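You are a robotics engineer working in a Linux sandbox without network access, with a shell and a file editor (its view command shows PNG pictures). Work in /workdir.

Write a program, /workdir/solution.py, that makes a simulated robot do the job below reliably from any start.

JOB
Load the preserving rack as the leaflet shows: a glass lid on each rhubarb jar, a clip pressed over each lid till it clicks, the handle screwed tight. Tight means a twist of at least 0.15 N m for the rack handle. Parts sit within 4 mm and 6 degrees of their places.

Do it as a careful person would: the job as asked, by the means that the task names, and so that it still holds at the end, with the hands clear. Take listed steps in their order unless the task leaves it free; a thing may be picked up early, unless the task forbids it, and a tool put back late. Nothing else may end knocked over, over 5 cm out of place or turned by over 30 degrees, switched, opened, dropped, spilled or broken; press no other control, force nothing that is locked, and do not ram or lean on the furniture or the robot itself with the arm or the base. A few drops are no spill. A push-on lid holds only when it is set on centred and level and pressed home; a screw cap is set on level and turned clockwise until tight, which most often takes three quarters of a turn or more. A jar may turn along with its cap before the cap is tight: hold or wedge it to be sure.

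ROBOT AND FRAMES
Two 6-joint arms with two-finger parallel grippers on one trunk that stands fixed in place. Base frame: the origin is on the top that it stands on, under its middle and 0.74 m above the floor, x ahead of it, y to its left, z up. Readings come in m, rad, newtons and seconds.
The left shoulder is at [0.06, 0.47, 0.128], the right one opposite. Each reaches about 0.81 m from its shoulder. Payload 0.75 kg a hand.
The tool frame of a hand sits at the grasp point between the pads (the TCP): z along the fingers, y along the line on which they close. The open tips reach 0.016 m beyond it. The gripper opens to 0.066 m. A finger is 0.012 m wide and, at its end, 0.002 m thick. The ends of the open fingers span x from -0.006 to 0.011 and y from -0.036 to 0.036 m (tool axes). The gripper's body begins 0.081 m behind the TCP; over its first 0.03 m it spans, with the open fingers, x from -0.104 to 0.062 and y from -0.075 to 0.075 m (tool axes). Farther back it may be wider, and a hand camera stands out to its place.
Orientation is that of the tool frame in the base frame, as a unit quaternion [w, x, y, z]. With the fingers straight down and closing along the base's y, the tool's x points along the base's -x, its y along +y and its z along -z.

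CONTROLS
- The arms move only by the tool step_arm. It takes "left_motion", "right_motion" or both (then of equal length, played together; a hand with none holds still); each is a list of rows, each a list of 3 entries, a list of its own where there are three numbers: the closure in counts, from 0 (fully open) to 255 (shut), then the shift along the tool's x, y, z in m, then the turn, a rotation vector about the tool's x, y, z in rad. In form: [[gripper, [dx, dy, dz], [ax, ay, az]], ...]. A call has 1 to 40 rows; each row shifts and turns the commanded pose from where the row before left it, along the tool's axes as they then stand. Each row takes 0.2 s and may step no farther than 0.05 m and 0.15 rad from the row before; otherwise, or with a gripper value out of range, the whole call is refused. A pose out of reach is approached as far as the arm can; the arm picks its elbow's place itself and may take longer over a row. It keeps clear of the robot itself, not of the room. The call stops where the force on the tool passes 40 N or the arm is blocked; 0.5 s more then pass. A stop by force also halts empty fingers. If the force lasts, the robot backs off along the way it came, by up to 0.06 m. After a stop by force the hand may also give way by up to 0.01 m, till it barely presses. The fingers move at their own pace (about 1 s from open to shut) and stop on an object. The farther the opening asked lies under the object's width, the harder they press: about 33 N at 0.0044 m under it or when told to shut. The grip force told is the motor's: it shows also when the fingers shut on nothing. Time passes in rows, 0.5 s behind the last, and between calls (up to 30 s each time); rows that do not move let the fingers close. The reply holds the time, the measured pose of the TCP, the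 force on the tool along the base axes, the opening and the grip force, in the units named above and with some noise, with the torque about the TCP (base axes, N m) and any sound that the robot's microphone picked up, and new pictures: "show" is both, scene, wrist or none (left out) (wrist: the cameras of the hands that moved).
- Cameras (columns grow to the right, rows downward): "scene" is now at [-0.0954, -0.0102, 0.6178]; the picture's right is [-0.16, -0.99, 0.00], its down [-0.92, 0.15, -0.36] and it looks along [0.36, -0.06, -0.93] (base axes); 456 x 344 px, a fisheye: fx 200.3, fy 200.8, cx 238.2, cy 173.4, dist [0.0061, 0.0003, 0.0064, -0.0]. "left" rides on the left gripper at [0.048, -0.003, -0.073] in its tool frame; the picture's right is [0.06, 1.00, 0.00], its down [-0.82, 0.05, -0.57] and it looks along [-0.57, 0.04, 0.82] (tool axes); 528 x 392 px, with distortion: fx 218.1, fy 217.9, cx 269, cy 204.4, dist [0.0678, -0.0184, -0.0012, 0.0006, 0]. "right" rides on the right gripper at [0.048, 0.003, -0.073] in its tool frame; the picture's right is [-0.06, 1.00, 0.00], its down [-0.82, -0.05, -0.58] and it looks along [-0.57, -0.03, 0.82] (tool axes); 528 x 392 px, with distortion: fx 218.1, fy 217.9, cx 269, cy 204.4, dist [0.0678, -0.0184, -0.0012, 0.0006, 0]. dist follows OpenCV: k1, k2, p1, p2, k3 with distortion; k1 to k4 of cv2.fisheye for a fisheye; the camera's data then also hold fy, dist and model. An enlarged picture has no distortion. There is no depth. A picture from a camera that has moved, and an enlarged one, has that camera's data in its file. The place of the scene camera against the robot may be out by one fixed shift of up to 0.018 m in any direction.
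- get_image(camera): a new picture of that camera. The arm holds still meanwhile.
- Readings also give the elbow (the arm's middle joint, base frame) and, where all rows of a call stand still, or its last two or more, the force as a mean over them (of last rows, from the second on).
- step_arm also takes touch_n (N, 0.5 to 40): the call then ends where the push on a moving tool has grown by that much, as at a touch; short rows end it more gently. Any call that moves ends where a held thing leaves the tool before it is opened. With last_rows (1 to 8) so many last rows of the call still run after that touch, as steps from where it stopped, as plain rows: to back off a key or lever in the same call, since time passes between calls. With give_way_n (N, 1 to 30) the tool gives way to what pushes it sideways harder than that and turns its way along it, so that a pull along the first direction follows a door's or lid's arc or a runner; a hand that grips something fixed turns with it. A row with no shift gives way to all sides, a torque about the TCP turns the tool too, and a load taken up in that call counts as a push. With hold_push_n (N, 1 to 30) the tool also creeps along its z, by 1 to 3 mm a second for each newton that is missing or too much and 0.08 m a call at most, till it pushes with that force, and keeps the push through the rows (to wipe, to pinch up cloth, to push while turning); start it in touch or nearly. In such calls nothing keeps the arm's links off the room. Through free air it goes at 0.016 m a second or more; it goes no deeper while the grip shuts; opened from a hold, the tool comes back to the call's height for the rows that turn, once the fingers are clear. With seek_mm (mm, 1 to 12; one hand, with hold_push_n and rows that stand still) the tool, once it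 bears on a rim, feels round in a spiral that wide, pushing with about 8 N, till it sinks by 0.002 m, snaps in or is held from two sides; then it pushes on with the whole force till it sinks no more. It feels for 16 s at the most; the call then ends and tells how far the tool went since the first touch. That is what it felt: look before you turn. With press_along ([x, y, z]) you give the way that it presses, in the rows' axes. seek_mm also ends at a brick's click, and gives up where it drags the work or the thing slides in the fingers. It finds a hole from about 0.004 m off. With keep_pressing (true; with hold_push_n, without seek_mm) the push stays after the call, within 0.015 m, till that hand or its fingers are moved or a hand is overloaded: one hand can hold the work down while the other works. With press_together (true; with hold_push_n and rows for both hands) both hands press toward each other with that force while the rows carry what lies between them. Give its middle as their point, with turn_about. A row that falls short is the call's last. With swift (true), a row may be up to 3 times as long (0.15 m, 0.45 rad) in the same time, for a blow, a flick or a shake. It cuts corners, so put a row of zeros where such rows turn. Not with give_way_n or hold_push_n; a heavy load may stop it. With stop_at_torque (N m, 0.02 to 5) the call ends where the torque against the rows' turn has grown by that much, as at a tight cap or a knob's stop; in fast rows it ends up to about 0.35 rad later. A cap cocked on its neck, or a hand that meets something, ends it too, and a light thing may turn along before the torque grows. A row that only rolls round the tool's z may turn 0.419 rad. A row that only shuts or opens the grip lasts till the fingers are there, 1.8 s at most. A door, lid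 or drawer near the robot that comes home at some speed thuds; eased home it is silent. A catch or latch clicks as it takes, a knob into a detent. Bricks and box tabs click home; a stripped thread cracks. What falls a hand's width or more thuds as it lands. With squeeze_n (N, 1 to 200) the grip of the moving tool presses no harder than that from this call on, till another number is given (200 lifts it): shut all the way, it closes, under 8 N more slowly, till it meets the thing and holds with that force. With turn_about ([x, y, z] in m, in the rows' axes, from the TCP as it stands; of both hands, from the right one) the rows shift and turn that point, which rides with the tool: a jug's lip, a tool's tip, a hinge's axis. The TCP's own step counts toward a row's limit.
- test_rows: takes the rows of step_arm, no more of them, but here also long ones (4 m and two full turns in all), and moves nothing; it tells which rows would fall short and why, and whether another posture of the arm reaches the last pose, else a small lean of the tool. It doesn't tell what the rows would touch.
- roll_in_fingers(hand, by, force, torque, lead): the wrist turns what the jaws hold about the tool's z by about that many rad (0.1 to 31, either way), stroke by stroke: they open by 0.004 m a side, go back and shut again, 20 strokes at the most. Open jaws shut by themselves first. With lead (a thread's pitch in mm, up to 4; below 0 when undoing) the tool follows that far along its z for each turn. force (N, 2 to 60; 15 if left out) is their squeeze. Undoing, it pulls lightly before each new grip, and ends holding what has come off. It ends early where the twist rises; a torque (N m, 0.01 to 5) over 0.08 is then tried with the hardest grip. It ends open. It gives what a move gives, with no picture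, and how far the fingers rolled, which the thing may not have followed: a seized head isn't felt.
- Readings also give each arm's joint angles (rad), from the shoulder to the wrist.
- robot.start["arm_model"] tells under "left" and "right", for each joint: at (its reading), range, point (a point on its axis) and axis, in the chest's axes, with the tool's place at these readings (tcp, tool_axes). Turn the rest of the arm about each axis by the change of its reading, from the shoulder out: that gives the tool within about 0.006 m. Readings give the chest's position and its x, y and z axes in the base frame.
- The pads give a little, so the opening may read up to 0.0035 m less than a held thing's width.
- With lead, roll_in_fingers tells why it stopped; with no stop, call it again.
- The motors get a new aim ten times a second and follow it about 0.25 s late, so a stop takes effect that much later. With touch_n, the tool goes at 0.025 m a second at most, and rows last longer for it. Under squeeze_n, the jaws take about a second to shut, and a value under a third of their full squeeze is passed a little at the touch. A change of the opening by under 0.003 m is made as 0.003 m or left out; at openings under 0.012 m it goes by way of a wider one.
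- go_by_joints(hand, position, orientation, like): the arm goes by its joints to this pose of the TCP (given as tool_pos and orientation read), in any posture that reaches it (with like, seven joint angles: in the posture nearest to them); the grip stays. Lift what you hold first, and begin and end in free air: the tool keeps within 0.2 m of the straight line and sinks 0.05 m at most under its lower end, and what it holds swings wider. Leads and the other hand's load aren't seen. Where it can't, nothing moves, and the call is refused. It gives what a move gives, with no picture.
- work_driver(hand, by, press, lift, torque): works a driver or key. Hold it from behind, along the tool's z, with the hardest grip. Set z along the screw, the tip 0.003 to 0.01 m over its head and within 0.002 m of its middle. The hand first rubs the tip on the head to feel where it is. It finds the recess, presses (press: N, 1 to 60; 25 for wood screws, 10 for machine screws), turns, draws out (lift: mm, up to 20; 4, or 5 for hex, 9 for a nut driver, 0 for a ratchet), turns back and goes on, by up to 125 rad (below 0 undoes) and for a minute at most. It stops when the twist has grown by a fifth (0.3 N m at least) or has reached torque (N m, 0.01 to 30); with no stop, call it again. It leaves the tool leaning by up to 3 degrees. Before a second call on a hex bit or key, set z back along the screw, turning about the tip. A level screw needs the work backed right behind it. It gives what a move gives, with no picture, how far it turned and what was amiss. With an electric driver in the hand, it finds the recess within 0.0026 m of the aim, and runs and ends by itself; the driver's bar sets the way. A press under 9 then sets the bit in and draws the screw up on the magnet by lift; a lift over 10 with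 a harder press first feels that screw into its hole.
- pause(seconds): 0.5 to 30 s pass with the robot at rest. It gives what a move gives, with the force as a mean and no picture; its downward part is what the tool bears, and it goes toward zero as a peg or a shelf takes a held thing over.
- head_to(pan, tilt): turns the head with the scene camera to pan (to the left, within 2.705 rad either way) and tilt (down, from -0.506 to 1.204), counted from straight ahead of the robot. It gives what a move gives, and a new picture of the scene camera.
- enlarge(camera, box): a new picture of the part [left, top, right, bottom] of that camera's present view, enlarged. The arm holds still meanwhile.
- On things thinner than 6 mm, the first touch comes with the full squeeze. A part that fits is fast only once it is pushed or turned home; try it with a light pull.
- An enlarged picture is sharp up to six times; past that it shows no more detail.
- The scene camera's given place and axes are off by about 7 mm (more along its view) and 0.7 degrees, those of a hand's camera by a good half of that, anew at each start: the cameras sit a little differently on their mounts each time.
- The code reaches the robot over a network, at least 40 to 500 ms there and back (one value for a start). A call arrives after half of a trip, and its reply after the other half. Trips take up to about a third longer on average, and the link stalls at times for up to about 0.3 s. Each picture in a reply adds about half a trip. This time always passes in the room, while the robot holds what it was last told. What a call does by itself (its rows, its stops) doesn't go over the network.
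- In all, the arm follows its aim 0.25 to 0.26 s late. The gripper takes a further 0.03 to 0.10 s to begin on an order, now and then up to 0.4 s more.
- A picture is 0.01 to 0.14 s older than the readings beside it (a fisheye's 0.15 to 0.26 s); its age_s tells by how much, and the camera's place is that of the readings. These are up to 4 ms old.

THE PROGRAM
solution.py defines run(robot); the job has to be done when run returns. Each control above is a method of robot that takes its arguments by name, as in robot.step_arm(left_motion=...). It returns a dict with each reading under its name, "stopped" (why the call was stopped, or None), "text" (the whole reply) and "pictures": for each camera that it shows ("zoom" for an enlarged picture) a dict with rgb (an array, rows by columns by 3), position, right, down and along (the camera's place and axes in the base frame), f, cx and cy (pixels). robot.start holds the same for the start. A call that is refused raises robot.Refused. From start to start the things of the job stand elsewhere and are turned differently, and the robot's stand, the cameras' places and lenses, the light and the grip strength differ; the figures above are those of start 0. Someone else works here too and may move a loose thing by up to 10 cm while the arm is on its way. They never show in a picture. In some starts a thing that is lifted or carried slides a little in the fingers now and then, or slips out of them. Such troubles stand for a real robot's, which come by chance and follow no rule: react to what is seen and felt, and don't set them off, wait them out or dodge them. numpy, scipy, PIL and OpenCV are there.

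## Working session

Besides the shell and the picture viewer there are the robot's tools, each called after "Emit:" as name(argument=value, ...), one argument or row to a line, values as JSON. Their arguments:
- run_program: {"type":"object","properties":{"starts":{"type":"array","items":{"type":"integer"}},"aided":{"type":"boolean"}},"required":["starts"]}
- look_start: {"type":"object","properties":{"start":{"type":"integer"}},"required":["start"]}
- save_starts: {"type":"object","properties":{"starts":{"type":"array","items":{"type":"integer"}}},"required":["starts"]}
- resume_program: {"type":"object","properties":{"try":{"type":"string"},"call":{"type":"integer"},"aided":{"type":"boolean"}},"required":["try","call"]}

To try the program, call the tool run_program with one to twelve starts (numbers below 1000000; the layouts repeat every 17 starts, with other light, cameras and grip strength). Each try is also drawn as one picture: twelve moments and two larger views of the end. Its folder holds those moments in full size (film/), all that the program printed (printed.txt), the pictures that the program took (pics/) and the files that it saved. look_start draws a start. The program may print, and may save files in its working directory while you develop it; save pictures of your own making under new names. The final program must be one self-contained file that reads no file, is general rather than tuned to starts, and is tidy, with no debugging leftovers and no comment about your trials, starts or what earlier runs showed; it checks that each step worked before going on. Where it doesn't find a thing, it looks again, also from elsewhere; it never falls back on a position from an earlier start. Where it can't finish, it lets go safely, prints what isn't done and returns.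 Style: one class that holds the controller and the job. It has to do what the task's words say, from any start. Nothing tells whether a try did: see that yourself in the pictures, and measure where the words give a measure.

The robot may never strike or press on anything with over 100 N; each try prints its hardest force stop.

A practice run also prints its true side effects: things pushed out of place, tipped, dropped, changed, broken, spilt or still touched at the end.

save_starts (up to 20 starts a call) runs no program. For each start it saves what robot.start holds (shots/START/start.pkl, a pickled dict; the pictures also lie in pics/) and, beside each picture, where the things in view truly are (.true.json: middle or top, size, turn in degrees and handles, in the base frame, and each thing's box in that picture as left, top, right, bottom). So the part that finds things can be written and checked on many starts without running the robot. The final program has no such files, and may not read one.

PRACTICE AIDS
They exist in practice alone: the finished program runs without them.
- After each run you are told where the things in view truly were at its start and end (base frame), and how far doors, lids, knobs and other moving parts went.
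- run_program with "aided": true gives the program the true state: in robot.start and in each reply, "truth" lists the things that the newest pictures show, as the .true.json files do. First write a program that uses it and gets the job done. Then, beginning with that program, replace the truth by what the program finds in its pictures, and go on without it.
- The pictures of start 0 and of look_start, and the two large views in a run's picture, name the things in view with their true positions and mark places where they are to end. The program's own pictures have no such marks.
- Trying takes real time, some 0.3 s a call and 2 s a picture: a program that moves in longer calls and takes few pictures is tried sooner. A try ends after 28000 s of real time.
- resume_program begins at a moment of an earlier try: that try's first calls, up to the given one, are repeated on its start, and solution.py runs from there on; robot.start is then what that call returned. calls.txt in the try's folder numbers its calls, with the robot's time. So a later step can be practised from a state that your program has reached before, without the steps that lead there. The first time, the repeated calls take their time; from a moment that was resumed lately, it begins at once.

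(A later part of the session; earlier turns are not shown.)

```bash
cd /workdir; cat src/c_control.py; cat src/z_dev.py
```

```text
# ---------------------------------------------------------------- the job

TRIES = 4
SURE = 0.3

# Twists as the wrist reads them, in N m, with some 0.05 of its own friction: the one aimed at, and
# the one that will do if the rack turns along.  THREAD is the least that the handle turns till then, in rad.
TIGHT, FIRM, THREAD = 0.3, 0.22, 12

# A clip slides away from the arm as it is pressed, so it is aimed this much short of the lid's middle.
CLIP_DRIFT = 0.0013

TILES = [np.array([x, y, 0.0]) for x in (0.1, 0.4, 0.7) for y in (-0.25, 0.05, 0.35)]

# The leaflet stands in the left arm's way.  It waits behind the arm, and gets there by this lane
# (x, y, yaw in degrees) between the arm's foot and the camera's mast.
LANE = [(np.array([x, y, 0.0]), about_z(np.radians(yaw))) for x, y, yaw in
        ((0.15, 0.265, 25), (0.05, 0.235, 8), (-0.05, 0.205, 5), (-0.14, 0.18, 12), (-0.21, 0.14, 30))]
RIDGE_AXES = turn([np.radians(150), 0, 0])
RIDGE_GRASP = RIDGE + 0.026 * RIDGE_AXES[:, 2]


class RackLoader:
    """The controller of the two arms and the job itself.  A step that goes wrong raises RuntimeError."""

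    def __init__(self, robot):
        self.robot, self.now, self.clicked = robot, robot.start, False
        self.left, self.right = self.new_arm("left"), self.new_arm("right")
        self.lose_aim(self.left)
        self.lose_aim(self.right)
        self.scene_shift = np.zeros(3)
        self.leaflet = self.leaflet_home = self.rack = None
        self.leaflet_known = False
        self.cups = [SimpleNamespace(point=cup, parts=[], tried=False) for cup in CUPS]
        self.stud = SimpleNamespace(point=np.zeros(3), parts=[], tried=False)
        self.loose, self.vacated, self.screwed = [], [], 0.0

    @staticmethod
    def new_arm(name):
        # aim: the commanded pose; way: how each joint last turned; trim and usual_trim: what the lag
        # model misses; skew: the turn from the read to the true axes; lens: the camera's shift.
        return SimpleNamespace(name=name, aim=None, aim_known=False, jaws=OPEN, held=None,
                               way=np.zeros(6), trim=np.zeros(6), usual_trim=np.zeros(6),
                               skew=np.eye(3), skew_doubt=0.06, lens=np.zeros(3))

    def assembly(self):
        """The rack and what is in place on it."""
        return [self.rack] + [part for slot in (*self.cups, self.stud) for part in slot.parts] if self.rack else []

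    def parts(self):
        for arm in self.left, self.right:
            if arm.held:
                self.carried(arm)
        return self.assembly() + self.loose + ([self.leaflet] if self.leaflet else [])

    # ------------------------------------------------------------ readings

    def call(self, control, **arguments):
        reply = getattr(self.robot, control)(**arguments)
        if "left_tool_pos" in reply:
            self.now = reply
        self.clicked |= any(sound in line for line in reply["text"].splitlines() if line.startswith("heard")
                            for sound in ("snap", "click"))
        return reply

    def read_pose(self, arm):
        w, x, y, z = self.now[arm.name + "_orientation"]
        return np.array(self.now[arm.name + "_tool_pos"]), Rotation.from_quat([x, y, z, w]).as_matrix()

    def read_joints(self, arm):
        rough = np.delete(self.now[arm.name + "_joint angles"], 2) * ([-1, 1, 1, -1, 1, -1] if arm is self.left else 1)
        return joints_for(arm.name, *self.read_pose(arm), rough)

    def opening(self, arm):
        return self.now[arm.name + "_opening"]

    def twist(self, arm):
        """The torque against a clockwise turn of the tool."""
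        return -self.read_pose(arm)[1][:, 2] @ self.now[arm.name + "_wrist_torque"]

    @staticmethod
    def skew_at(arm, p):
        waist = about_z(bearing(arm.name, p))
        return waist @ arm.skew @ waist.T

    def pose(self, arm):
        p, R = self.read_pose(arm)
        return p, self.skew_at(arm, p) @ R

    # ------------------------------------------------------------ motion

    def fix_aim(self, arm):
        """Makes the commanded pose known by commanding one; the hand must be in free air."""
        if not arm.aim_known:
            p, R = self.read_pose(arm)
            with suppress(self.robot.Refused):
                self.call("go_by_joints", hand=arm.name, position=(p + 0.012 * UP).tolist(),
                          orientation=list(self.now[arm.name + "_orientation"]))
                arm.aim, arm.aim_known, arm.trim = (p + 0.012 * UP, R), True, arm.usual_trim

    def lose_aim(self, arm):
        q = self.read_joints(arm)
        sag, play = joint_lag(arm.name, q)
        arm.aim, arm.aim_known = chain(arm.name, q + sag + arm.way * play)[2], False

    def play(self, arm, rows, **options):
        short = False
        for first in range(0, len(rows), 40):
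            reply = self.call("step_arm", **{arm.name + "_motion": rows[first:first + 40]}, **options)
            stop, short = reply["stopped"] or "", short or "out of reach" in reply["text"]
            if stop:
                arm.aim, arm.aim_known, arm.way = self.read_pose(arm), False, np.zeros(6)
            elif short:
                self.lose_aim(arm)
            if arm.held and ("left the tool" in stop or self.opening(arm) < arm.held.kind.width / 2):
                lost, arm.held = self.carried(arm), None
                raise RuntimeError(f"the {lost.kind.name} slipped out of the fingers")
            if stop:
                raise RuntimeError(stop)

    @staticmethod
    def still(arm, count=1):
        return [[arm.jaws, [0, 0, 0], [0, 0, 0]]] * count

    @staticmethod
    def rows_to(arm, pose):
        rows = []
        for p, R in between(arm.aim, pose, 0.049, 0.148):
            last_p, last_R = arm.aim
            rows.append([arm.jaws, (last_R.T @ (p - last_p)).tolist(), turn_of(last_R.T @ R).tolist()])
            arm.aim = p, R
        return rows

    def glide(self, arm, poses, pace=0.035, learn=True):
        """Moves through the poses in straight lines, leading each joint by its sag and friction."""
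        q, start, rows, shoulder_way = self.read_joints(arm), self.pose(arm), [], arm.way[1]
        origin = start[0]
        for end in poses:
            for p, R in between(start, end, pace, min(0.12, 4 * pace + 0.02)):
                ahead = joints_for(arm.name, p, self.skew_at(arm, p).T @ R, q)
                arm.way, q = np.clip(arm.way + (ahead - q) / 0.002, -1, 1), ahead
                if arm.aim_known and (norm(p - origin) > 0.05 or arm.way[1] * shoulder_way < -0.5):
                    arm.trim = arm.usual_trim
                sag, play = joint_lag(arm.name, q)
                rows += self.rows_to(arm, chain(arm.name, q + sag + arm.way * play + arm.trim)[2])
            start = end
        self.play(arm, rows + self.still(arm))
        if norm(self.pose(arm)[0] - start[0]) > 0.03:
            self.lose_aim(arm)
            raise RuntimeError(f"the {arm.name} hand does not get there")
        if learn:
            arm.trim = np.clip(arm.trim + q - self.read_joints(arm), -0.05, 0.05)
            if arm.aim_known:
                arm.usual_trim = 0.93 * arm.usual_trim + 0.07 * arm.trim

    def shift(self, arm, step, pace=0.01, learn=True):
        p, R = self.pose(arm)
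        self.glide(arm, [(p + step, R)], pace, learn)

    def steer(self, arm, point, goal, leeway=0.0009, headroom=0.002):
        """Brings a point that rides with the tool to the goal.

        The last millimetres sideways are left to the wrist, whose joints have the least friction.
        """
        miss = np.full(3, np.inf)
        for _ in range(6):
            p, R = self.pose(arm)
            before, miss, lever = miss, goal - p - R @ point, R @ (point + [0, 0, HAND])
            if norm(miss) > 0.006 and norm(miss - before) < 0.25 * norm(miss):
                raise RuntimeError(f"the {arm.name} hand is held up")
            if abs(miss[2]) > headroom or norm(miss[:2]) > 0.004:
                self.shift(arm, miss, 0.008)
            elif norm(miss[:2]) > leeway and -lever[2] > 0.7 * norm(lever):
                step = miss * FLAT - UP * (miss[:2] @ lever[:2]) / lever[2]
                turned = turn(np.cross(lever, step) / (lever @ lever)) @ R
                self.glide(arm, [(p + (turned - R)[:, 2] * HAND, turned)])
            else:
                return

    def roll(self, arm, angle):
        count = int(abs(angle) / 0.4) + 1
        arm.aim = arm.aim[0], arm.aim[1] @ about_z(angle)
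        self.play(arm, [[arm.jaws, [0, 0, 0], [0, 0, angle / count]]] * count + self.still(arm))

    def grip(self, arm, opening):
        arm.jaws = int(round(SHUT * (1 - opening / FULL_OPENING)))
        self.play(arm, self.still(arm))

    # ------------------------------------------------------------ room to move

    def carried(self, arm):
        """The held part, with its pose brought up to date."""
        part = arm.held
        p, R = self.pose(arm)
        part.p, part.R = p + R @ part.grasp[0], R @ part.grasp[1]
        return part

    def obstacles(self, but=None):
        """Rows of x, y, radius and top for everything that stands about."""
        return np.reshape([[*(part.p + part.R @ [x, y, 0])[:2], radius, part.p[2] + top]
                           for part in without(self.parts(), [self.left.held, self.right.held, but])
                           for x, y, radius, _, top in part.kind.solids], (-1, 4))

    @staticmethod
    def intrusion(points, obstacles, margin, ground=0.0):
        """How far the points would have to rise to clear the obstacles within the margin."""
        near = norm(points[:, None, :2] - obstacles[:, :2]) < obstacles[:, 2] + margin
        return ((near * obstacles[:, 3]).max(1, initial=ground) - points[:, 2]).max()

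    def bulk(self, arm):
        """Points on the gripper and on the foot of what it holds, in tool axes."""
        points = [gripper_points(self.opening(arm))]
        if arm.held:
            p, R = arm.held.grasp
            points += [(ring(radius, foot, n=8)[:, :3] + [x, y, 0]) @ R.T + p for x, y, radius, foot, _ in arm.held.kind.solids]
        return np.vstack(points)

    def raised_path(self, arm, stops):
        """Poses from here through the stops, raised over what is in the way; a held part stays low."""
        poses, bulk, obstacles = [self.pose(arm)], self.bulk(arm), self.obstacles()
        for stop in stops:
            poses += between(poses[-1], stop, 0.015, 0.07)
        places = np.array([p for p, _ in poses])
        along = np.r_[0, np.cumsum(norm(np.diff(places[:, :2], axis=0)))]
        gap = 0.014 if arm.held else 0.03
        least = places[:, 2] + gap + [self.intrusion(p + bulk @ R.T, obstacles, 0.012, BOARD) for p, R in poses]
        apart = np.abs(along[:, None] - along)
        places[:, 2] = np.max([(least - np.maximum(apart - 0.015, 0)).max(1),
                               places[0, 2] - 0.5 * along, places[-1, 2] - 0.5 * apart[-1]], axis=0)
        return [(p, R) for p, (_, R) in zip(places, poses)]

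    def travel(self, arm, p, R):
        """Goes to the pose, round or over what is in the way."""
        self.fix_aim(arm)
        start_p, start_R = self.pose(arm)
        half_turned, across = start_R @ turn(turn_of(start_R.T @ R) / 2), unit(np.cross(UP, p - start_p))

        def cost(poses):
            places = np.array([place for place, _ in poses])
            length = norm(np.diff(places[:, :2], axis=0)).sum()
            return length * (1 + 20 * places[:, 2].mean()) + sum(not in_reach(arm.name, *pose) for pose in poses)

        poses = min((self.raised_path(arm, [((start_p + p) / 2 + aside * across, half_turned), (p, R)])
                     for aside in (0, -0.04, 0.04, -0.08, 0.08, -0.13, 0.13)), key=cost)
        if arm.held:
            self.glide(arm, poses + [(p, R)], 0.022)
        else:
            self.glide(arm, poses[::2] + [poses[-1], (p, R)], 0.04)

    def rest(self, arm):
        x, y, _ = self.pose(arm)[0]
        if arm is self.left and x < 0.1 < y:
            self.follow_lane(arm, *LANE[0], 0.09)
        p, R = SHOULDER[arm.name] * FLAT + [0.3, 0, 0.24], hand_axes(0)
        self.travel(arm, p + UP * max(self.intrusion(p + self.bulk(arm) @ R.T, self.obstacles(), 0.03) + 0.04, 0), R)

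    # ------------------------------------------------------------ seeing with the hands

    def hand_view(self, arm):
        """A picture of the hand's camera, from where the camera truly is, with the fingers blanked."""
        view = make_view(self.call("get_image", camera=arm.name)["pictures"][arm.name], by_hand=True)
        p, R = self.pose(arm)
        skew = self.skew_at(arm, p)
        view.eye, view.axes = p + skew @ (view.eye - p) + R @ arm.lens, view.axes @ skew.T
        w = self.opening(arm) / 2
        corners = np.array([[0.008, w - 0.001, 0.017], [-0.005, w - 0.001, 0.017], [-0.03, w + 0.003, -0.05],
                            [0.024, w + 0.004, -0.05], [0.024, w + 0.033, -0.055], [0.008, w + 0.003, 0.017]])
        for side in (-1, 1):
            rim = np.linspace(corners, np.roll(corners, -1, 0), 6).reshape(-1, 3) * [1, side, 1]
            cv2.fillConvexPoly(view.hidden, cv2.convexHull(project(view, rim @ R.T + p).astype(np.int32)), 1)
        return view

    def find_lens(self, arm):
        """Tells from the open fingertips how the camera sits on its mount."""
        view = self.hand_view(arm)
        view.hidden[:] = 0
        p, R = self.pose(arm)
        edges = moved(finger_outline(self.opening(arm)), p, R)
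        shifts = grid(0.008, 0.001, np.arange(-0.014, 0.015, 0.002)) @ view.axes
        shift = shifts[shift_scores(view, edges, shifts).argmax()]
        shift, _, quality = track(view, edges, p, [0.005] * 3 + [1e-5] * 3, shift, reaches=(3, 2, 2, 1, 1))
        if quality > SURE:
            arm.lens = arm.lens - R.T @ shift
        self.note("lens", round(quality, 2), arm.lens * 1e3)

    def fit(self, view, parts, mark, search, lean):
        """Fits the parts, as one body, to the view: a shift, a turn about the mark, and the quality."""
        edges, shifts = visible_edges(view.eye, parts, self.parts()), [np.zeros(3)]
        if search and len(edges):
            shifts = grid(search, 0.002, (-0.008, 0, 0.008))
            shifts = shifts[peaks(shifts, shift_scores(view, edges[::1 + len(edges) // 300], shifts), 4, 0.008)]
        spread = [0.01 if search else 0.003] * 3 + [lean, lean, 0.1 if search else 0.02]
        schedules = [REACHES, FAR_REACHES] if search and parts[0].kind is RACK else [REACHES]
        shift, spin, quality = max((track(view, edges, mark, spread, shift, reaches=reaches)
                                    for shift in shifts for reaches in schedules), key=lambda fit: fit[2])
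        self.note("locate", view, moved(moved(edges, -mark, np.eye(3)), mark + shift, spin), parts, shift, spin, quality)
        return shift, spin, quality

    def locate(self, arm, view, parts, mark, search, least=0.25):
        """Brings the poses of standing parts up to date; how they seem to lean corrects the arm's skew.

        `mark` is the point of them that is to come out truest.
        """
        shift, spin, quality = self.fit(view, parts, mark, search, arm.skew_doubt)
        if quality < least:
            raise RuntimeError(f"the {parts[0].kind.name} is not where it was")
        p, yaw = self.pose(arm)[0], about_z(yaw_of(spin))
        level = turn(-turn_of(spin @ yaw.T) * (1.0 if arm.skew_doubt > 0.03 else 0.6))
        waist = about_z(bearing(arm.name, p))
        arm.skew, arm.skew_doubt = waist.T @ level @ waist @ arm.skew, max(0.02, arm.skew_doubt / 2)
        view.eye, view.axes = p + level @ (view.eye - p), view.axes @ level.T
        for part in parts:
            part.p, part.R = p + level @ (mark + shift - p) + yaw @ (part.p - mark), yaw @ part.R

    def locate_rack(self, view, point, search):
        """Locates the rack with its load, truest at a point of it; if it fits poorly, looks farther.

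        It does not look as far as the next cup, which is too like this one.
        """
        body = self.assembly()
        quality = self.fit(view, body, self.on_rack(point), search, self.left.skew_doubt)[2]
        if quality < 0.38:
            places = [(max(quality + 0.06, 0.35), posed(body, 0), search)]
            for _, seen in sightings(view, body, grid(0.052, 0.004), np.radians(np.arange(-30, 31, 6)),
                                     [self.left.held] if self.left.held else []):
                adopt(body, seen)
                places.append((self.fit(view, body, self.on_rack(point), 0.008, self.left.skew_doubt)[2], seen, 0.008))
            _, seen, search = best_of(places)
            adopt(body, seen)
            self.note("wide", [round(place[0], 2) for place in places], (self.rack.p - places[0][1][0].p) * 1e3)
        self.locate(self.left, view, body, self.on_rack(point), search)

    def locate_held(self, arm, view):
        """Measures how the held part lies between the pads; tells whether it is in sight and has not swung round."""
        part, (p, R) = self.carried(arm), self.pose(arm)
        pads, spread = p + R[:, 2] * part.kind.depth, [0.003, 0.001, 0.003, 0.02, 0.06, 0.02]

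        def fitted(swing, search):
            seen = copied(part, pads, 0, turn(swing * R[:, 1]))
            edges, shifts = visible_edges(view.eye, [seen], []), grid(search, 0.001)[:, [0, 2, 1]] @ R.T
            shift, spin, quality = track(view, edges, pads, spread, shifts[shift_scores(view, edges, shifts).argmax()], R,
                                         REACHES if search else REACHES[2:])
            return quality - 0.06 * (search > 0) - 0.04 * (swing != 0), swing, copied(seen, pads, shift, spin)

        fits, least = [fitted(0, 0), fitted(0, 0.014)], 0.6 * part.kind.sure
        if best_of(fits)[0] < least:
            fits += [fitted(swing, 0.024) for swing in np.arange(-6, 7) * 0.15]
        quality, swing, seen = best_of(fits)
        self.note("held", view, visible_edges(view.eye, [seen], []), [part], R.T @ (seen.p - part.p), R.T @ seen.R @ part.R.T @ R, quality)
        if quality >= least:
            part.grasp = R.T @ (seen.p - p), R.T @ seen.R
        return quality >= least and abs(swing) < 0.2

    # ------------------------------------------------------------ seeing the whole table

    def scene_view(self, control, **arguments):
        view = make_view(*self.call(control, camera="scene", **arguments)["pictures"].values())
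        view.eye = view.eye + self.scene_shift
        return view

    def face(self, pan, tilt):
        self.call("head_to", pan=pan, tilt=tilt)
        return self.scene_view("get_image")

    def lookouts(self):
        """Batches of views, each with the middle of the ground it covers: from the head, then from the hands."""
        overview, batch = self.face(0.3, 1.05), []
        for middle in TILES:
            corners = project(overview, middle + grid(0.19, 0.19, (0, 0.12)))
            box = np.clip([corners.min(0), corners.max(0)], 0, overview.hidden.shape[::-1])
            batch.append((self.scene_view("enlarge", box=box.round().astype(int).ravel().tolist()), middle))
        yield batch
        for arm, x, y in (self.left, 0.6, 0.3), (self.left, 0.45, 0.05), (self.right, 0.2, -0.15):
            middle = np.array([x, y, 0.0])
            heading = bearing(arm.name, middle)
            self.travel(arm, middle + about_z(heading) @ [-0.09, 0, 0.22], hand_axes(heading, 0.1))
            view = self.hand_view(arm)
            self.rest(arm)
            yield [(view, middle)]

    def survey(self):
        """Finds the rack and the parts that are not on it yet; returns those that the head saw, each with its line of sight."""
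        body = self.assembly() or [new_part(RACK, TILES[0], np.pi / 4)]
        wanted = {of_kind.name: count - sum(part.kind is of_kind for part in body)
                  for of_kind, count in ((JAR, 4), (LID, 4), (CLIP, 4), (HANDLE, 1))}
        racks, found, unsearched, by_head = [], [], [], None
        for batch in self.lookouts():
            for view, middle in batch:
                racks += sightings(view, posed(body, (middle - body[0].p) * FLAT), grid(0.16, 0.008),
                                   np.radians(np.arange(-40, 41, 5)), count=2)
            unsearched += batch
            quality, seen = best_of(racks)
            if quality < 0.26:
                continue
            self.rack = body[0]
            adopt(body, seen)
            for (view, middle), kinds in product(unsearched, ([JAR], [LID], [CLIP], [HANDLE, HOLDER])):
                if wanted[kinds[0].name]:
                    guess = [new_part(of_kind, middle + BOARD * UP) for of_kind in kinds]
                    angles = np.arange(4) * np.pi / 4 if kinds[0] is CLIP else [0]
                    found += [(*pair, view) for pair in sightings(view, guess, grid(0.16, 0.005), angles, body, count=7)]
            self.loose, missing, unsearched, by_head = [], dict(wanted), [], []
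            for quality, parts, view in sorted(found, key=lambda find: -find[0]):
                apart = norm((parts[0].p - self.rack.p)[:2]) > 0.09 and all(norm(parts[0].p - other.p) > 0.04 for other in self.loose)
                if quality > SURE and apart and missing[parts[0].kind.name]:
                    self.loose += parts
                    missing[parts[0].kind.name] -= 1
                    by_head += [(part, part.p - view.eye) for part in parts if not view.by_hand]
                    self.note("found", quality, parts[0])
            self.note("survey", round(best_of(racks)[0], 2), self.rack.p * 1e3, missing)
            if not any(missing.values()):
                break
        if by_head is None:
            raise RuntimeError("the rack is not in sight")
        return by_head


import pickle, time, re, base64, zlib, io, traceback
np.set_printoptions(precision=1, suppress=True, linewidth=200)
NAMES = {'rhubarb jar': JAR, 'glass lid': LID, 'spring clip': CLIP, 'rack handle': HANDLE, 'preserving rack': RACK, 'preserving rack leaflet': LEAFLET}
KINDS = {k.name: k for k in list(globals().values()) if isinstance(k, SimpleNamespace) and hasattr(k, 'solids')}
def dumps(o):
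    f = io.BytesIO(); P = type('P', (pickle.Pickler,), {'persistent_id': lambda s, x: x.name if isinstance(x, SimpleNamespace) and hasattr(x, 'solids') else None}); P(f).dump(o); return base64.b64encode(zlib.compress(f.getvalue())).decode()
def loads(b): return type('U', (pickle.Unpickler,), {'persistent_load': lambda s, n: KINDS[n]})(io.BytesIO(zlib.decompress(base64.b64decode(b)))).load()
def draw(view, edges, scale=2):
    im = cv2.resize(((view.rgb[:, :, ::-1] / 255.) ** .75 * 255).astype(np.uint8), None, fx=scale, fy=scale, interpolation=cv2.INTER_CUBIC)
    u, _, ok = edge_pixels(view, edges[:, :3], edges[:, 3:6])
    for q, c in zip(u[ok], edges[ok, 6]): cv2.circle(im, tuple(int(z) for z in (q + .5) * scale), 1, [(0, 255, 255), (255, 0, 0), (0, 255, 0)][int(c)], -1)
    return im
class Dev(RackLoader):
    def __init__(s, robot):
        super().__init__(robot); s.log = []; s.marks = {}; s.text = open('notes.txt', 'w'); s.truth = robot.start.get('truth') or []; s.fits = []; s.last = None
    def call(s, control, **k):
        r = super().call(control, **k)
        if r.get('truth'): s.truth = r['truth']
        s.log.append((control, k, {a: b for a, b in r.items() if a != 'pictures'}, {c: {a: b for a, b in p.items() if a != 'rgb'} for c, p in r.get('pictures', {}).items()}))
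        if r.get('stopped'): s.say('STOPPED', r['stopped'])
        for line in r['text'].split('\n'):
            if not re.match(r'(left|right)_|time_s|chest|head pan|(left|right) joints allow|taken|stops so far|stopped|[\d.]+ times', line): s.say('TEXT', line[:400])
        return r
    def say(s, *a): print(len(s.log), *a, file=s.text, flush=True)
    def glide(s, arm, poses, *a, **k):
        p0 = s.pose(arm)[0]; super().glide(arm, poses, *a, **k); p, R = s.pose(arm); B = about_z(bearing(arm.name, p)).T
        s.say('  glide', arm.name[0], B @ (poses[-1][0] - p0) * 1e3, 'err', B @ (p - poses[-1][0]) * 1e3, 'trim', arm.trim * 1e3, 'F', np.array(s.now[arm.name + '_ft_force']))
    def note(s, what, *a):
        if what in ('locate', 'held'):
            view, edges, parts, shift, spin, q = a
            s.say(what, parts[0].kind.name, 'shift', shift * 1e3, 'turn', np.degrees(turn_of(spin)), 'q %.2f' % q, 'skew', np.degrees(turn_of(s.left.skew)))
            cv2.imwrite('v%03d_%s_%s.jpg' % (len(s.log), what, parts[0].kind.name), draw(view, edges), [1, 80])
            s.fits.append((len(s.log), what, view.eye.copy(), view.axes.copy(), [(p.kind.name, p.p.copy(), p.R.copy()) for p in parts], [(p.kind.name, p.p.copy(), p.R.copy()) for p in s.parts()], shift, spin, q, s.pose(s.left)))
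        elif what == 'leaflet':
            view, q, P = a; s.say('leaflet q %.2f' % q, P.p * 1e3, np.degrees([yaw_of(P.R), tilt_of(P.R)]), s.true(P))
            cv2.imwrite('v%03d_leaflet.jpg' % len(s.log), draw(view, visible_edges(view.eye, [P], [])), [1, 80])
        elif what == 'found': s.say('  found', a[1].kind.name, '%.2f' % a[0], a[1].p * 1e3)
        elif what in ('over', 'down'):
            arm = s.left; part = s.carried(arm)
            if part.kind is HANDLE:
                s.say('TRUE', s.true(part), s.true(s.rack))
            s.say(what, part.kind.name, (part.p - s.seat(a[0], part.kind)) * 1e3, 'tilt %.1f' % np.degrees(tilt_of(part.R)))
        elif what == 'inspect': s.say('inspect', a[0].kind.name, *a[1:], s.true(a[0]))
        elif what == 'done': s.play(s.left, s.still(s.left)); s.say('DONE', a[0], 't %.0f' % s.now['time_s']); s.mark(a[0])
        elif what == 'trouble': s.say('TROUBLE', a[0], [f.name for f in traceback.extract_tb(a[0].__traceback__)][1:])
        else: s.say(what, *a)
    def save(s): pickle.dump(s.log, open('log.pkl', 'wb')); pickle.dump(s.marks, open('marks.pkl', 'wb')); pickle.dump(s.fits, open('fits.pkl', 'wb'))
    def mark(s, name):
        s.marks[name] = (len(s.log), dumps({k: v for k, v in s.__dict__.items() if k not in ('robot', 'now', 'log', 'text', 'marks', 'truth', 'fits')}))
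    def restore(s, blob): s.__dict__.update(loads(blob))
    def true(s, part):
        T = [t for t in s.truth if NAMES.get(t['name']) is part.kind]
        if not T: return ''
        t = min(T, key=lambda t: norm(np.array(t['centre'][:2]) - part.p[:2])); return 'true %s foot %s yaw %s tilt %s' % (t['centre'][:2], t['foot_top_z'][0], t['yaw'], t['tilt'])
```

```bash
cd /workdir; ls runs | tr '\n' ' '; echo; grep -n "handle" runs/032_start107/notes.txt | head -60 | cut -c1-220
```

```text
004_start28 005_start28 006_start28 007_start31 008_start31 009_start31 010_start28 010_start4 011_start0 011_start10 011_start28 011_start3 011_start31 011_start4 012_start28 012_start3 013_start3 014_start28 014_start3 015_start10 015_start28 015_start3 016_start3 017_start3 018_start3 019_start3 020_start12 020_start17 020_start19 020_start24 020_start25 020_start32 020_start5 020_start9 021_start3 022_start19 022_start24 022_start28 022_start3 023_start34 023_start37 023_start38 023_start39 023_start40 024_start43 024_start44 024_start45 024_start46 024_start47 024_start49 024_start51 024_start54 024_start55 024_start56 025_start50 025_start58 025_start60 025_start63 025_start64 025_start68 025_start72 025_start73 026_start57 026_start76 026_start83 027_start83 028_start83 029_start110 029_start113 029_start117 029_start121 029_start65 029_start67 029_start78 029_start81 029_start82 030_start112 030_start134 030_start71 030_start77 030_start80 030_start89 030_start90 030_start98 031_start102 031_start105 031_start112 031_start71 031_start77 031_start88 031_start90 031_start91 031_start94 031_start97 032_start107 032_start108 032_start111 032_start114 032_start115 032_start116 032_start119 032_start122 032_start123 
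29:36   found handle 0.47 [  51.3 -152.2    8. ]
34:36 survey 0.48 [329.3 102.1  -8.1] {'jar': 0, 'lid': 0, 'clip': 0, 'handle': 0}
646:563 locate handle shift [-1.2 -4.8 -3.1] turn [-0.3  0.1 -0.1] q 0.43 skew [-4.4 -2.9 -0. ]
648:565 locate handle shift [ 0.2  0.2 -0.4] turn [-0.1 -0.2 -0. ] q 0.41 skew [-4.3 -2.7 -0. ]
652:569 grip handle 0.0301 25.0
654:571 held handle shift [ 3.1 -0.9 10.2] turn [ 0.5 -0.6 -0.2] q 0.38 skew [-4.4 -2.6 -0. ]
656:573 held handle shift [-0.2 -0.5 -0.2] turn [ 0.1  0.2 -0. ] q 0.39 skew [-4.4 -2.6 -0. ]
660:575 held handle shift [0.1 0.2 0.7] turn [ 0.  0. -0.] q 0.34 skew [-4.6 -2.9 -0. ]
666:579 held handle shift [-0.2 -0.1 -0.1] turn [ 0.1  0.  -0.1] q 0.35 skew [-4.9 -2.9 -0. ]
671:580 over handle [ 0.2 -0.6  7.6] tilt 0.1
680:587 down handle [ 2.3 -5.5  7.1] tilt 1.1
686:591 over handle [-0.8  1.5  9.8] tilt 0.8
694:599 held handle shift [ 1.9 -0.3 -0.9] turn [ 0.   0.9 -0. ] q 0.36 skew [-4.9 -2.9 -0. ]
696:599 down handle [ 0.4 -0.3  4.7] tilt 0.7
705:606 over handle [-0.9  2.2 11.4] tilt 0.9
713:614 held handle shift [ 0.1  0.2 -0.1] turn [-0.1  0.   0. ] q 0.35 skew [-4.9 -2.9 -0. ]
715:614 down handle [0.3 1.5 5. ] tilt 1.3
724:621 over handle [ 0.3 -0.2  9.3] tilt 1.6
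732:629 held handle shift [ 1.9 -0.1 -1. ] turn [-0.   1.1  0. ] q 0.33 skew [-4.9 -2.9 -0. ]
734:629 down handle [ 1.8 -3.1  4.5] tilt 1.4
742:633 locate handle shift [ 0.1 -9.2  4.8] turn [ 0.9 -2.6  0.3] q 0.15 skew [-4.6 -1.5  0. ]
743:633 inspect handle [ 0.1 -9.2  4.8] [  1.6 -11.5   2. ] [ 2.8 -1.1] 0.15 true [0.384, 0.046] foot -0.005 yaw 40.0 tilt 89
747:635 locate handle shift [ -1.1 -14.3   5.9] turn [ 3.  -2.5  1.1] q 0.14 skew [-4.2 -1.   0. ]
748:635 inspect handle [ -1.1 -14.3   5.9] [  0.6 -16.2   2. ] [ 3.9 -1.4] 0.14 true [0.384, 0.046] foot -0.005 yaw 40.0 tilt 89
749:635 TROUBLE the handle does not sit right ['load']
752:648 survey 0.45 [340.7 113.   -0.8] {'jar': 0, 'lid': 0, 'clip': 0, 'handle': 1}
755:651 survey 0.45 [340.7 113.   -0.8] {'jar': 0, 'lid': 0, 'clip': 0, 'handle': 1}
758:654 survey 0.5 [341.2 117.6  -1.9] {'jar': 0, 'lid': 0, 'clip': 0, 'handle': 1}
761:657 survey 0.5 [341.2 117.6  -1.9] {'jar': 0, 'lid': 0, 'clip': 0, 'handle': 1}
773:664 locate handle shift [ -2.8 -12.6   3.1] turn [-4.3  0.2 -0.4] q 0.14 skew [-4.1 -0.7  0. ]
774:664 inspect handle [ -2.8 -12.6   3.1] [ -2.3 -13.2   2. ] [ 4.3 -0. ] 0.14 true [0.384, 0.046] foot -0.005 yaw 40.0 tilt 89
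775:664 TROUBLE no handle is in sight ['load', 'take']
778:677 survey 0.45 [341.5 111.8  -1.5] {'jar': 0, 'lid': 0, 'clip': 0, 'handle': 1}
781:680 survey 0.45 [341.5 111.8  -1.5] {'jar': 0, 'lid': 0, 'clip': 0, 'handle': 1}
784:683 survey 0.48 [340.9 118.3  -2.6] {'jar': 0, 'lid': 0, 'clip': 0, 'handle': 1}
787:686 survey 0.48 [340.9 118.3  -2.6] {'jar': 0, 'lid': 0, 'clip': 0, 'handle': 1}
799:693 locate handle shift [ 8.9 -6.1  6.2] turn [-0.7  1.7 -0.2] q 0.19 skew [-4.  -0.6  0. ]
800:693 inspect handle [ 8.9 -6.1  6.2] [10.6 -8.1  2. ] [1.8 0. ] 0.19 true [0.384, 0.046] foot -0.005 yaw 40.0 tilt 89
801:693 TROUBLE no handle is in sight ['load', 'take']
804:706 survey 0.44 [342.6 109.8  -1.5] {'jar': 0, 'lid': 0, 'clip': 0, 'handle': 1}
807:709 survey 0.44 [342.6 109.8  -1.5] {'jar': 0, 'lid': 0, 'clip': 0, 'handle': 1}
810:712 survey 0.49 [341.2 118.8  -3. ] {'jar': 0, 'lid': 0, 'clip': 0, 'handle': 1}
813:715 survey 0.49 [341.2 118.8  -3. ] {'jar': 0, 'lid': 0, 'clip': 0, 'handle': 1}
825:722 locate handle shift [12.8  5.1  2.3] turn [ 1.2  0.1 -0.2] q 0.14 skew [-4.1 -0.6  0. ]
826:722 inspect handle [12.8  5.1  2.3] [12.9  5.   2. ] [ 1.2 -0.1] 0.14 true [0.384, 0.046] foot -0.005 yaw 40.0 tilt 89
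827:722 TROUBLE no handle is in sight ['load', 'take']
```

```bash
cd /workdir; awk '$1>=571 && $1<=634' runs/032_start107/notes.txt | cut -c1-200; grep -n "HANDLE = \|HANDLE=" -A6 src/b_vision.py | head -30; grep -n "def handle_outline" -A22 src/b_vision.py
```

```text
571 held handle shift [ 3.1 -0.9 10.2] turn [ 0.5 -0.6 -0.2] q 0.38 skew [-4.4 -2.6 -0. ]
572   glide l [-29.7 379.9  83.1] err [ 0.8 -1.7 -3.2] trim [ 4.1 -7.3  1.2 -3.3  0.5  0.6] F [-1.9 -0.5 -8.1]
573 held handle shift [-0.2 -0.5 -0.2] turn [ 0.1  0.2 -0. ] q 0.39 skew [-4.4 -2.6 -0. ]
573 locate rack shift [ 2.1 -3.3 -2.6] turn [ 0.5 -0.   0.5] q 0.56 skew [-4.4 -2.6 -0. ]
573 locate rack shift [ 2.1 -3.3 -2.6] turn [ 0.5 -0.   0.5] q 0.56 skew [-4.4 -2.6 -0. ]
574   glide l [  3.6   0.7 -49.6] err [-0.8  0.1 -2. ] trim [ 0.1 -1.1 -4.3 -2.3  3.6  3.9] F [ 1.4 -1.1  5.1]
575 held handle shift [0.1 0.2 0.7] turn [ 0.  0. -0.] q 0.34 skew [-4.6 -2.9 -0. ]
575 locate rack shift [-0.5  0.4  0.4] turn [ 0.3 -0.3 -0.4] q 0.51 skew [-4.6 -2.9 -0. ]
575 locate rack shift [-0.5  0.4  0.4] turn [ 0.3 -0.3 -0.4] q 0.51 skew [-4.6 -2.9 -0. ]
576   glide l [ -0.   -1.2 -31.9] err [ 0.6 -1.  -0.1] trim [ 0.4 -3.7 -0.7  3.1  1.5 -1.8] F [ 1.6 -1.1  4.5]
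577   glide l [-0.2  0.9 -0.1] err [-0.2  0.2 -2.7] trim [ 1.2 -8.5 -2.1 -0.6  1.2 -1.2] F [-1.4  3.9 -1.2]
578   glide l [ 1.  -0.7  2.9] err [ 0.1 -0.   1.1] trim [ 1.2 -8.   1.1 -0.3 -2.6 -1.6] F [-6.7  8.9 -5.4]
579 held handle shift [-0.2 -0.1 -0.1] turn [ 0.1  0.  -0.1] q 0.35 skew [-4.9 -2.9 -0. ]
579 locate rack shift [-0.7  0.2  0. ] turn [ 0.1 -0.  -0.3] q 0.48 skew [-4.9 -2.9 -0. ]
579 locate rack shift [-0.7  0.2  0. ] turn [ 0.1 -0.  -0.3] q 0.48 skew [-4.9 -2.9 -0. ]
580   glide l [ -1.9   0.1 -12.2] err [ 0.6 -0.5 -0.4] trim [ 3.2 -9.9  2.2 -2.9 -1.6 -1.3] F [ 5.6 -9.1  1.4]
580 TRUE true [0.34, 0.107] foot 0.027 yaw 82.0 tilt 1 true [0.338, 0.11] foot 0.0 yaw 37.0 tilt 0
580 over handle [ 0.2 -0.6  7.6] tilt 0.1
582   glide l [ 2.2 -0.   1. ] err [-0.6  1.1 -0.6] trim [ 1.2 -9.3 -0.3 -3.6 -1.5  2.3] F [ 6.4 -6.9  1.1]
583   glide l [ 0.5 -0.6  0.3] err [-0.7  0.5 -0.8] trim [ 1.7 -9.2 -2.5 -7.9 -2.5  6.7] F [ 3.9 -6.3  0.3]
584   glide l [ 0.6 -0.5  0.3] err [ 0.3 -0.1 -0. ] trim [ 0.8 -9.8 -1.8 -4.9 -1.8  4.7] F [ 3.9 -6.3 -1.1]
585   glide l [ 0.   0.  -1.5] err [ 0.  -0.3  1.4] trim [ 0.8 -9.8 -1.8 -4.9 -1.8  4.7] F [ 4.5 -5.8  2.6]
586   glide l [-0.   0.3 -2.9] err [ 0.  -1.3  2.3] trim [ 0.8 -9.8 -1.8 -4.9 -1.8  4.7] F [ 0.5 -1.   3.7]
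587   glide l [-0.   1.3 -3.8] err [ 0.4 -0.6  3.7] trim [ 0.8 -9.8 -1.8 -4.9 -1.8  4.7] F [ 0.9 -2.9  4.1]
587 lowered 3.1
587 TRUE true [0.342, 0.104] foot 0.027 yaw 82.0 tilt 0 true [0.338, 0.11] foot 0.0 yaw 37.0 tilt 0
587 down handle [ 2.3 -5.5  7.1] tilt 1.1
588   glide l [0. 0. 7.] err [-1.6  0.7  0.8] trim [  0.2  -2.3   2.6  -4.7 -11.    4.4] F [-0.3  1.1 -9.7]
589   glide l [-4.7  0.8 -4.8] err [ 1.6 -1.   0.3] trim [ 1.2 -1.7  0.1 -2.5  1.2  1.2] F [  8.3 -10.9   2.3]
590   glide l [-1.7  0.7 -0.8] err [-0.9  0.2 -0.3] trim [-1.3 -2.2  1.7  3.9 -5.7 -4.8] F [ 4.4 -7.6 -2.3]
591   glide l [1.  0.2 0.5] err [-0.5  0.   0.1] trim [-0.6 -0.6 -0.2  1.7 -5.5 -3.9] F [ 5.3 -6.5 -0.5]
591 TRUE true [0.339, 0.11] foot 0.03 yaw 82.0 tilt 0 true [0.338, 0.11] foot 0.0 yaw 37.0 tilt 0
591 over handle [-0.8  1.5  9.8] tilt 0.8
592   glide l [ 0.   0.  -1.5] err [1.  0.2 1.1] trim [-0.6 -0.6 -0.2  1.7 -5.5 -3.9] F [ 1.3 -1.3 -1.9]
593   glide l [-1.  -0.2 -2.6] err [0.7 0.4 2.1] trim [-0.6 -0.6 -0.2  1.7 -5.5 -3.9] F [ 1.7 -1.1  3.6]
594   glide l [-0.7 -0.4 -3.6] err [ 1.5 -0.3 -0.7] trim [-0.6 -0.6 -0.2  1.7 -5.5 -3.9] F [-2.   2.6  1.1]
595   glide l [-1.5  0.3 -0.8] err [ 1.4 -0.2  0.8] trim [-0.6 -0.6 -0.2  1.7 -5.5 -3.9] F [-0.4 -0.3  6. ]
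596   glide l [-1.4  0.2 -2.3] err [ 1.5 -0.3  2.2] trim [-0.6 -0.6 -0.2  1.7 -5.5 -3.9] F [ 2.3 -4.2 12.1]
597   glide l [-1.5  0.3 -3.7] err [ 2.  -0.3  3.7] trim [-0.6 -0.6 -0.2  1.7 -5.5 -3.9] F [ 1.6 -1.7 11. ]
597 lowered 1.5
599 held handle shift [ 1.9 -0.3 -0.9] turn [ 0.   0.9 -0. ] q 0.36 skew [-4.9 -2.9 -0. ]
599 TRUE true [0.34, 0.108] foot 0.025 yaw 82.0 tilt 1 true [0.338, 0.11] foot 0.0 yaw 37.0 tilt 0
599 down handle [ 0.4 -0.3  4.7] tilt 0.7
600   glide l [0. 0. 7.] err [-2.   0.3  0.2] trim [ 0.3 -0.3 -1.3 -2.3 -8.4  3.5] F [-0.6  0.6 -8.1]
601   glide l [-0.7 -0.2 -1.9] err [ 0.4 -0.3  0.7] trim [-0.2  4.3 -7.5  0.2  3.3  1.4] F [  8.3 -10.    1.9]
602   glide l [-1.   0.3 -0.5] err [-0.6 -0.5 -0.3] trim [ 0.6  3.9 -7.1  1.5 -0.5  2.2] F [ 2.  -4.1 -3.7]
603   glide l [0.6 0.4 0.3] err [-0.6  0.1  0.1] trim [ 0.6  4.5 -6.9  1.2 -3.7  2.1] F [ 0.   0.7 -4.9]
604   glide l [ 0.5 -0.1  0.2] err [0.  0.3 0.4] trim [ 0.6  5.2 -6.9 -0.9 -3.4  0.5] F [ 3.2 -5.9 -0.5]
605   glide l [-0.1 -0.4 -0. ] err [0.1 0.6 0.2] trim [-0.2  6.8 -9.  -2.7  0.4  2.5] F [ 3.6 -4.2 -1.3]
606   glide l [-0.3 -0.4 -0.1] err [0.3 0.3 0.3] trim [ 0.2  6.8 -8.5 -5.3  1.3  4.1] F [ 2.1 -1.2 -4.5]
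606 TRUE true [0.339, 0.111] foot 0.032 yaw 82.0 tilt 1 true [0.338, 0.11] foot 0.0 yaw 37.0 tilt 0
606 over handle [-0.9  2.2 11.4] tilt 0.9
607   glide l [ 0.   0.  -1.5] err [ 1.3 -1.   1.6] trim [ 0.2  6.8 -8.5 -5.3  1.3  4.1] F [ 0.7 -3.4 -0.7]
608   glide l [-1.3  1.  -3.1] err [ 1.   0.1 -0.6] trim [ 0.2  6.8 -8.5 -5.3  1.3  4.1] F [-0.4 -0.2  1. ]
609   glide l [-1.  -0.1 -0.9] err [ 0.4  0.2 -0.6] trim [ 0.4 -0.7 -1.6 -1.7 -2.4  1.5] F [  8.9 -11.1   0.9]
610   glide l [-0.4 -0.2 -0.9] err [ 0.7 -0.1  0.6] trim [ 0.4 -0.7 -1.6 -1.7 -2.4  1.5] F [ 3.9 -6.  -1.7]
611   glide l [-0.7  0.1 -2.1] err [0.5 0.3 0.9] trim [ 0.4 -0.7 -1.6 -1.7 -2.4  1.5] F [ 3.2 -2.7  6.2]
612   glide l [-0.5 -0.3 -2.4] err [0.5 0.2 2.5] trim [ 0.4 -0.7 -1.6 -1.7 -2.4  1.5] F [-1.5  3.1  4.6]
612 lowered 1.8
614 held handle shift [ 0.1  0.2 -0.1] turn [-0.1  0.   0. ] q 0.35 skew [-4.9 -2.9 -0. ]
614 TRUE true [0.34, 0.11] foot 0.025 yaw 83.0 tilt 1 true [0.338, 0.11] foot 0.0 yaw 37.0 tilt 0
614 down handle [0.3 1.5 5. ] tilt 1.3
615   glide l [0. 0. 7.] err [-0.1 -1.9  0.4] trim [ 4.2 -1.   0.6 -0.5 -5.9 -2.8] F [ 1.3 -0.8 -6.5]
616   glide l [ 1.6  0.7 -2.3] err [ 0.4 -1.1  2.2] trim [ 2.   4.  -2.2  1.4  1.7  0.1] F [-4.   4.   0.2]
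617   glide l [-1.5  1.5 -2.2] err [ 0.2  1.3 -0.5] trim [ 0.1  1.4  0.4 -1.4 -1.7  0.4] F [ 4.4 -7.7  2.8]
618   glide l [ 0.1 -1.   0.1] err [-0.3  1.  -0.3] trim [ 0.1  1.5 -0.7 -7.9 -2.   3.7] F [ 3.3 -4.1 -0.3]
619   glide l [ 0.2 -1.   0.1] err [-0.6 -0.6 -0.4] trim [-1.4  1.5 -1.1  0.4 -4.4  1.4] F [ 1.4 -2.5 -2.5]
620   glide l [0.6 0.9 0.3] err [ 0.  -0.8 -0.1] trim [ 0.   1.3 -1.1  1.3 -4.3  1.3] F [ 4.3 -6.   0.9]
621   glide l [ 0.   0.5 -0. ] err [-0.1  0.5  0. ] trim [-2.8  1.6 -1.4  6.2 -4.  -4. ] F [ 3.3 -5.2  1.3]
621 TRUE true [0.34, 0.11] foot 0.03 yaw 82.0 tilt 1 true [0.338, 0.11] foot 0.0 yaw 37.0 tilt 0
621 over handle [ 0.3 -0.2  9.3] tilt 1.6
622   glide l [ 0.   0.  -1.5] err [1.  0.9 0.9] trim [-2.8  1.6 -1.4  6.2 -4.  -4. ] F [ 0.1 -0.5 -0.8]
623   glide l [-1.  -0.9 -2.4] err [ 1.4  0.5 -0.3] trim [-2.8  1.6 -1.4  6.2 -4.  -4. ] F [ 0.5 -1.9  4.8]
624   glide l [-1.4 -0.5 -1.2] err [0.7 0.9 0.6] trim [-2.8  1.6 -1.4  6.2 -4.  -4. ] F [ 2.7 -2.8  2.4]
625   glide l [-0.7 -0.9 -2.1] err [ 1.3 -0.8  2. ] trim [-2.8  1.6 -1.4  6.2 -4.  -4. ] F [ 1.5 -3.6  4.1]
626   glide l [-1.3  0.8 -3.5] err [ 2.5 -0.7  2.7] trim [-2.8  1.6 -1.4  6.2 -4.  -4. ] F [-2.3  1.8  6.3]
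627   glide l [-2.5  0.7 -4.2] err [ 2.9 -0.7  4.2] trim [-2.8  1.6 -1.4  6.2 -4.  -4. ] F [ 2.5 -4.2 12.2]
627 lowered 1.5
629 held handle shift [ 1.9 -0.1 -1. ] turn [-0.   1.1  0. ] q 0.33 skew [-4.9 -2.9 -0. ]
629 TRUE true [0.342, 0.107] foot 0.025 yaw 82.0 tilt 0 true [0.338, 0.11] foot 0.0 yaw 37.0 tilt 0
629 down handle [ 1.8 -3.1  4.5] tilt 1.4
631   glide l [-20.5   1.4  40.1] err [ 1.1 -0.3 -0.6] trim [ 2.  -4.2  2.2 -3.7 -2.6  1.9] F [-0.6  0.3 -6.8]
633 locate rack shift [-0.7 -1.4  0.3] turn [-2.3 -1.1  0.4] q 0.38 skew [-4.9 -2.9 -0. ]
633 locate rack shift [-0.1  0.3 -0.3] turn [-0.  -0.5  0.3] q 0.39 skew [-4.9 -2.9 -0. ]
633 locate rack shift [8.1 1.1 0.5] turn [ 0.3 -0.1 -7.3] q 0.22 skew [-4.9 -2.9 -0. ]
633 locate rack shift [4.  1.9 0.5] turn [ 0.3 -0.2 -4.6] q 0.15 skew [-4.9 -2.9 -0. ]
633 wide [np.float64(0.44), np.float64(0.39), np.float64(0.22), np.float64(0.15)] [0. 0. 0.]
633 locate rack shift [-0.7 -1.4  0.3] turn [-2.3 -1.1  0.4] q 0.38 skew [-4.9 -2.9 -0. ]
633 locate handle shift [ 0.1 -9.2  4.8] turn [ 0.9 -2.6  0.3] q 0.15 skew [-4.6 -1.5  0. ]
633 inspect handle [ 0.1 -9.2  4.8] [  1.6 -11.5   2. ] [ 2.8 -1.1] 0.15 true [0.384, 0.046] foot -0.005 yaw 40.0 tilt 89
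634   glide l [-2.  -2.4  1. ] err [ 0.7  0.1 -1.4] trim [-0.4 -2.  -2.9  0.2  2.2  3.7] F [-6.6 11.4 -6.2]
195:HANDLE = kind("handle", handle_outline, [[0, 0, 0.006, 0, 0.107], [0, 0, 0.017, 0.107, 0.141]],
196-              sure=0.2, mark=0.125, grip=0.124, depth=0.0, width=0.031, lean=np.inf, seat=0.02, entry=0.004)
197-RACK = kind("rack", rack_outline, [[x, y, 0.033, 0, CUP_RIM] for x, y, _ in CUPS])
198-LEAFLET = kind("leaflet", leaflet_outline, [[x, y, 0.04, 0, top] for x in np.linspace(-0.18, 0.18, 7)
199-                                            for y, top in ((-0.06, 0.1), (-0.01, 0.2), (0.056, 0.265))], width=0.003)
200-HOLDER = kind("holder", holder_outline, [[0, 0, 0.018, 0, 0.04]])
201-BOARD = 0.009
138:def handle_outline(eye):
139-    shaft = np.vstack([flanks(0.0047, 0.036, 0.106, eye, n=12), flanks(0.0078, 0.001, 0.028, eye, n=6),
140-                       near_half(ring(0.0075, 0.0, n=16), eye)])
141-    shoulder = far_half(ring(0.0157, 0.1354, n=24), eye)
142-    return np.vstack([shaft[~behind_cylinder(shaft[:, :3], eye, 0.0165, 0.114, 0.141)],
143-                      flanks(0.0157, 0.1144, 0.1354, eye), near_half(ring(0.0157, 0.1144, n=24), eye),
144-                      ring(0.0118, 0.141, n=20), shoulder[radius_seen_at(shoulder, eye, 0.141) > 0.0133]])
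145-
146-
147-def holder_outline(eye):
148-    top = ring(0.018, 0.04, RED, n=28)
149-    top[near_side(top, eye), CUE:] = ANY, 0.4
150-    return np.vstack([top, ring(0.0093, 0.04, DARK, n=16), flanks(0.018, 0.002, 0.038, eye, RED, n=6),
151-                      near_half(ring(0.018, 0, RED, n=28), eye)])
152-
153-
154-RIDGE = np.array([0, 0.056, 0.263])
155-
156-
157-def leaflet_outline(eye):
158-    """A leaning card on a flat foot, both paler than the table."""
159-    face = np.array([[-0.21, -0.093, 0.005], RIDGE - [0.21, 0, 0], RIDGE + [0.21, 0, 0], [0.21, -0.093, 0.005]])
160-    foot = np.array([[-0.21, -0.096, 0.002], [-0.21, 0.096, 0.002], [0.21, 0.096, 0.002], [0.21, -0.096, 0.002]])
```

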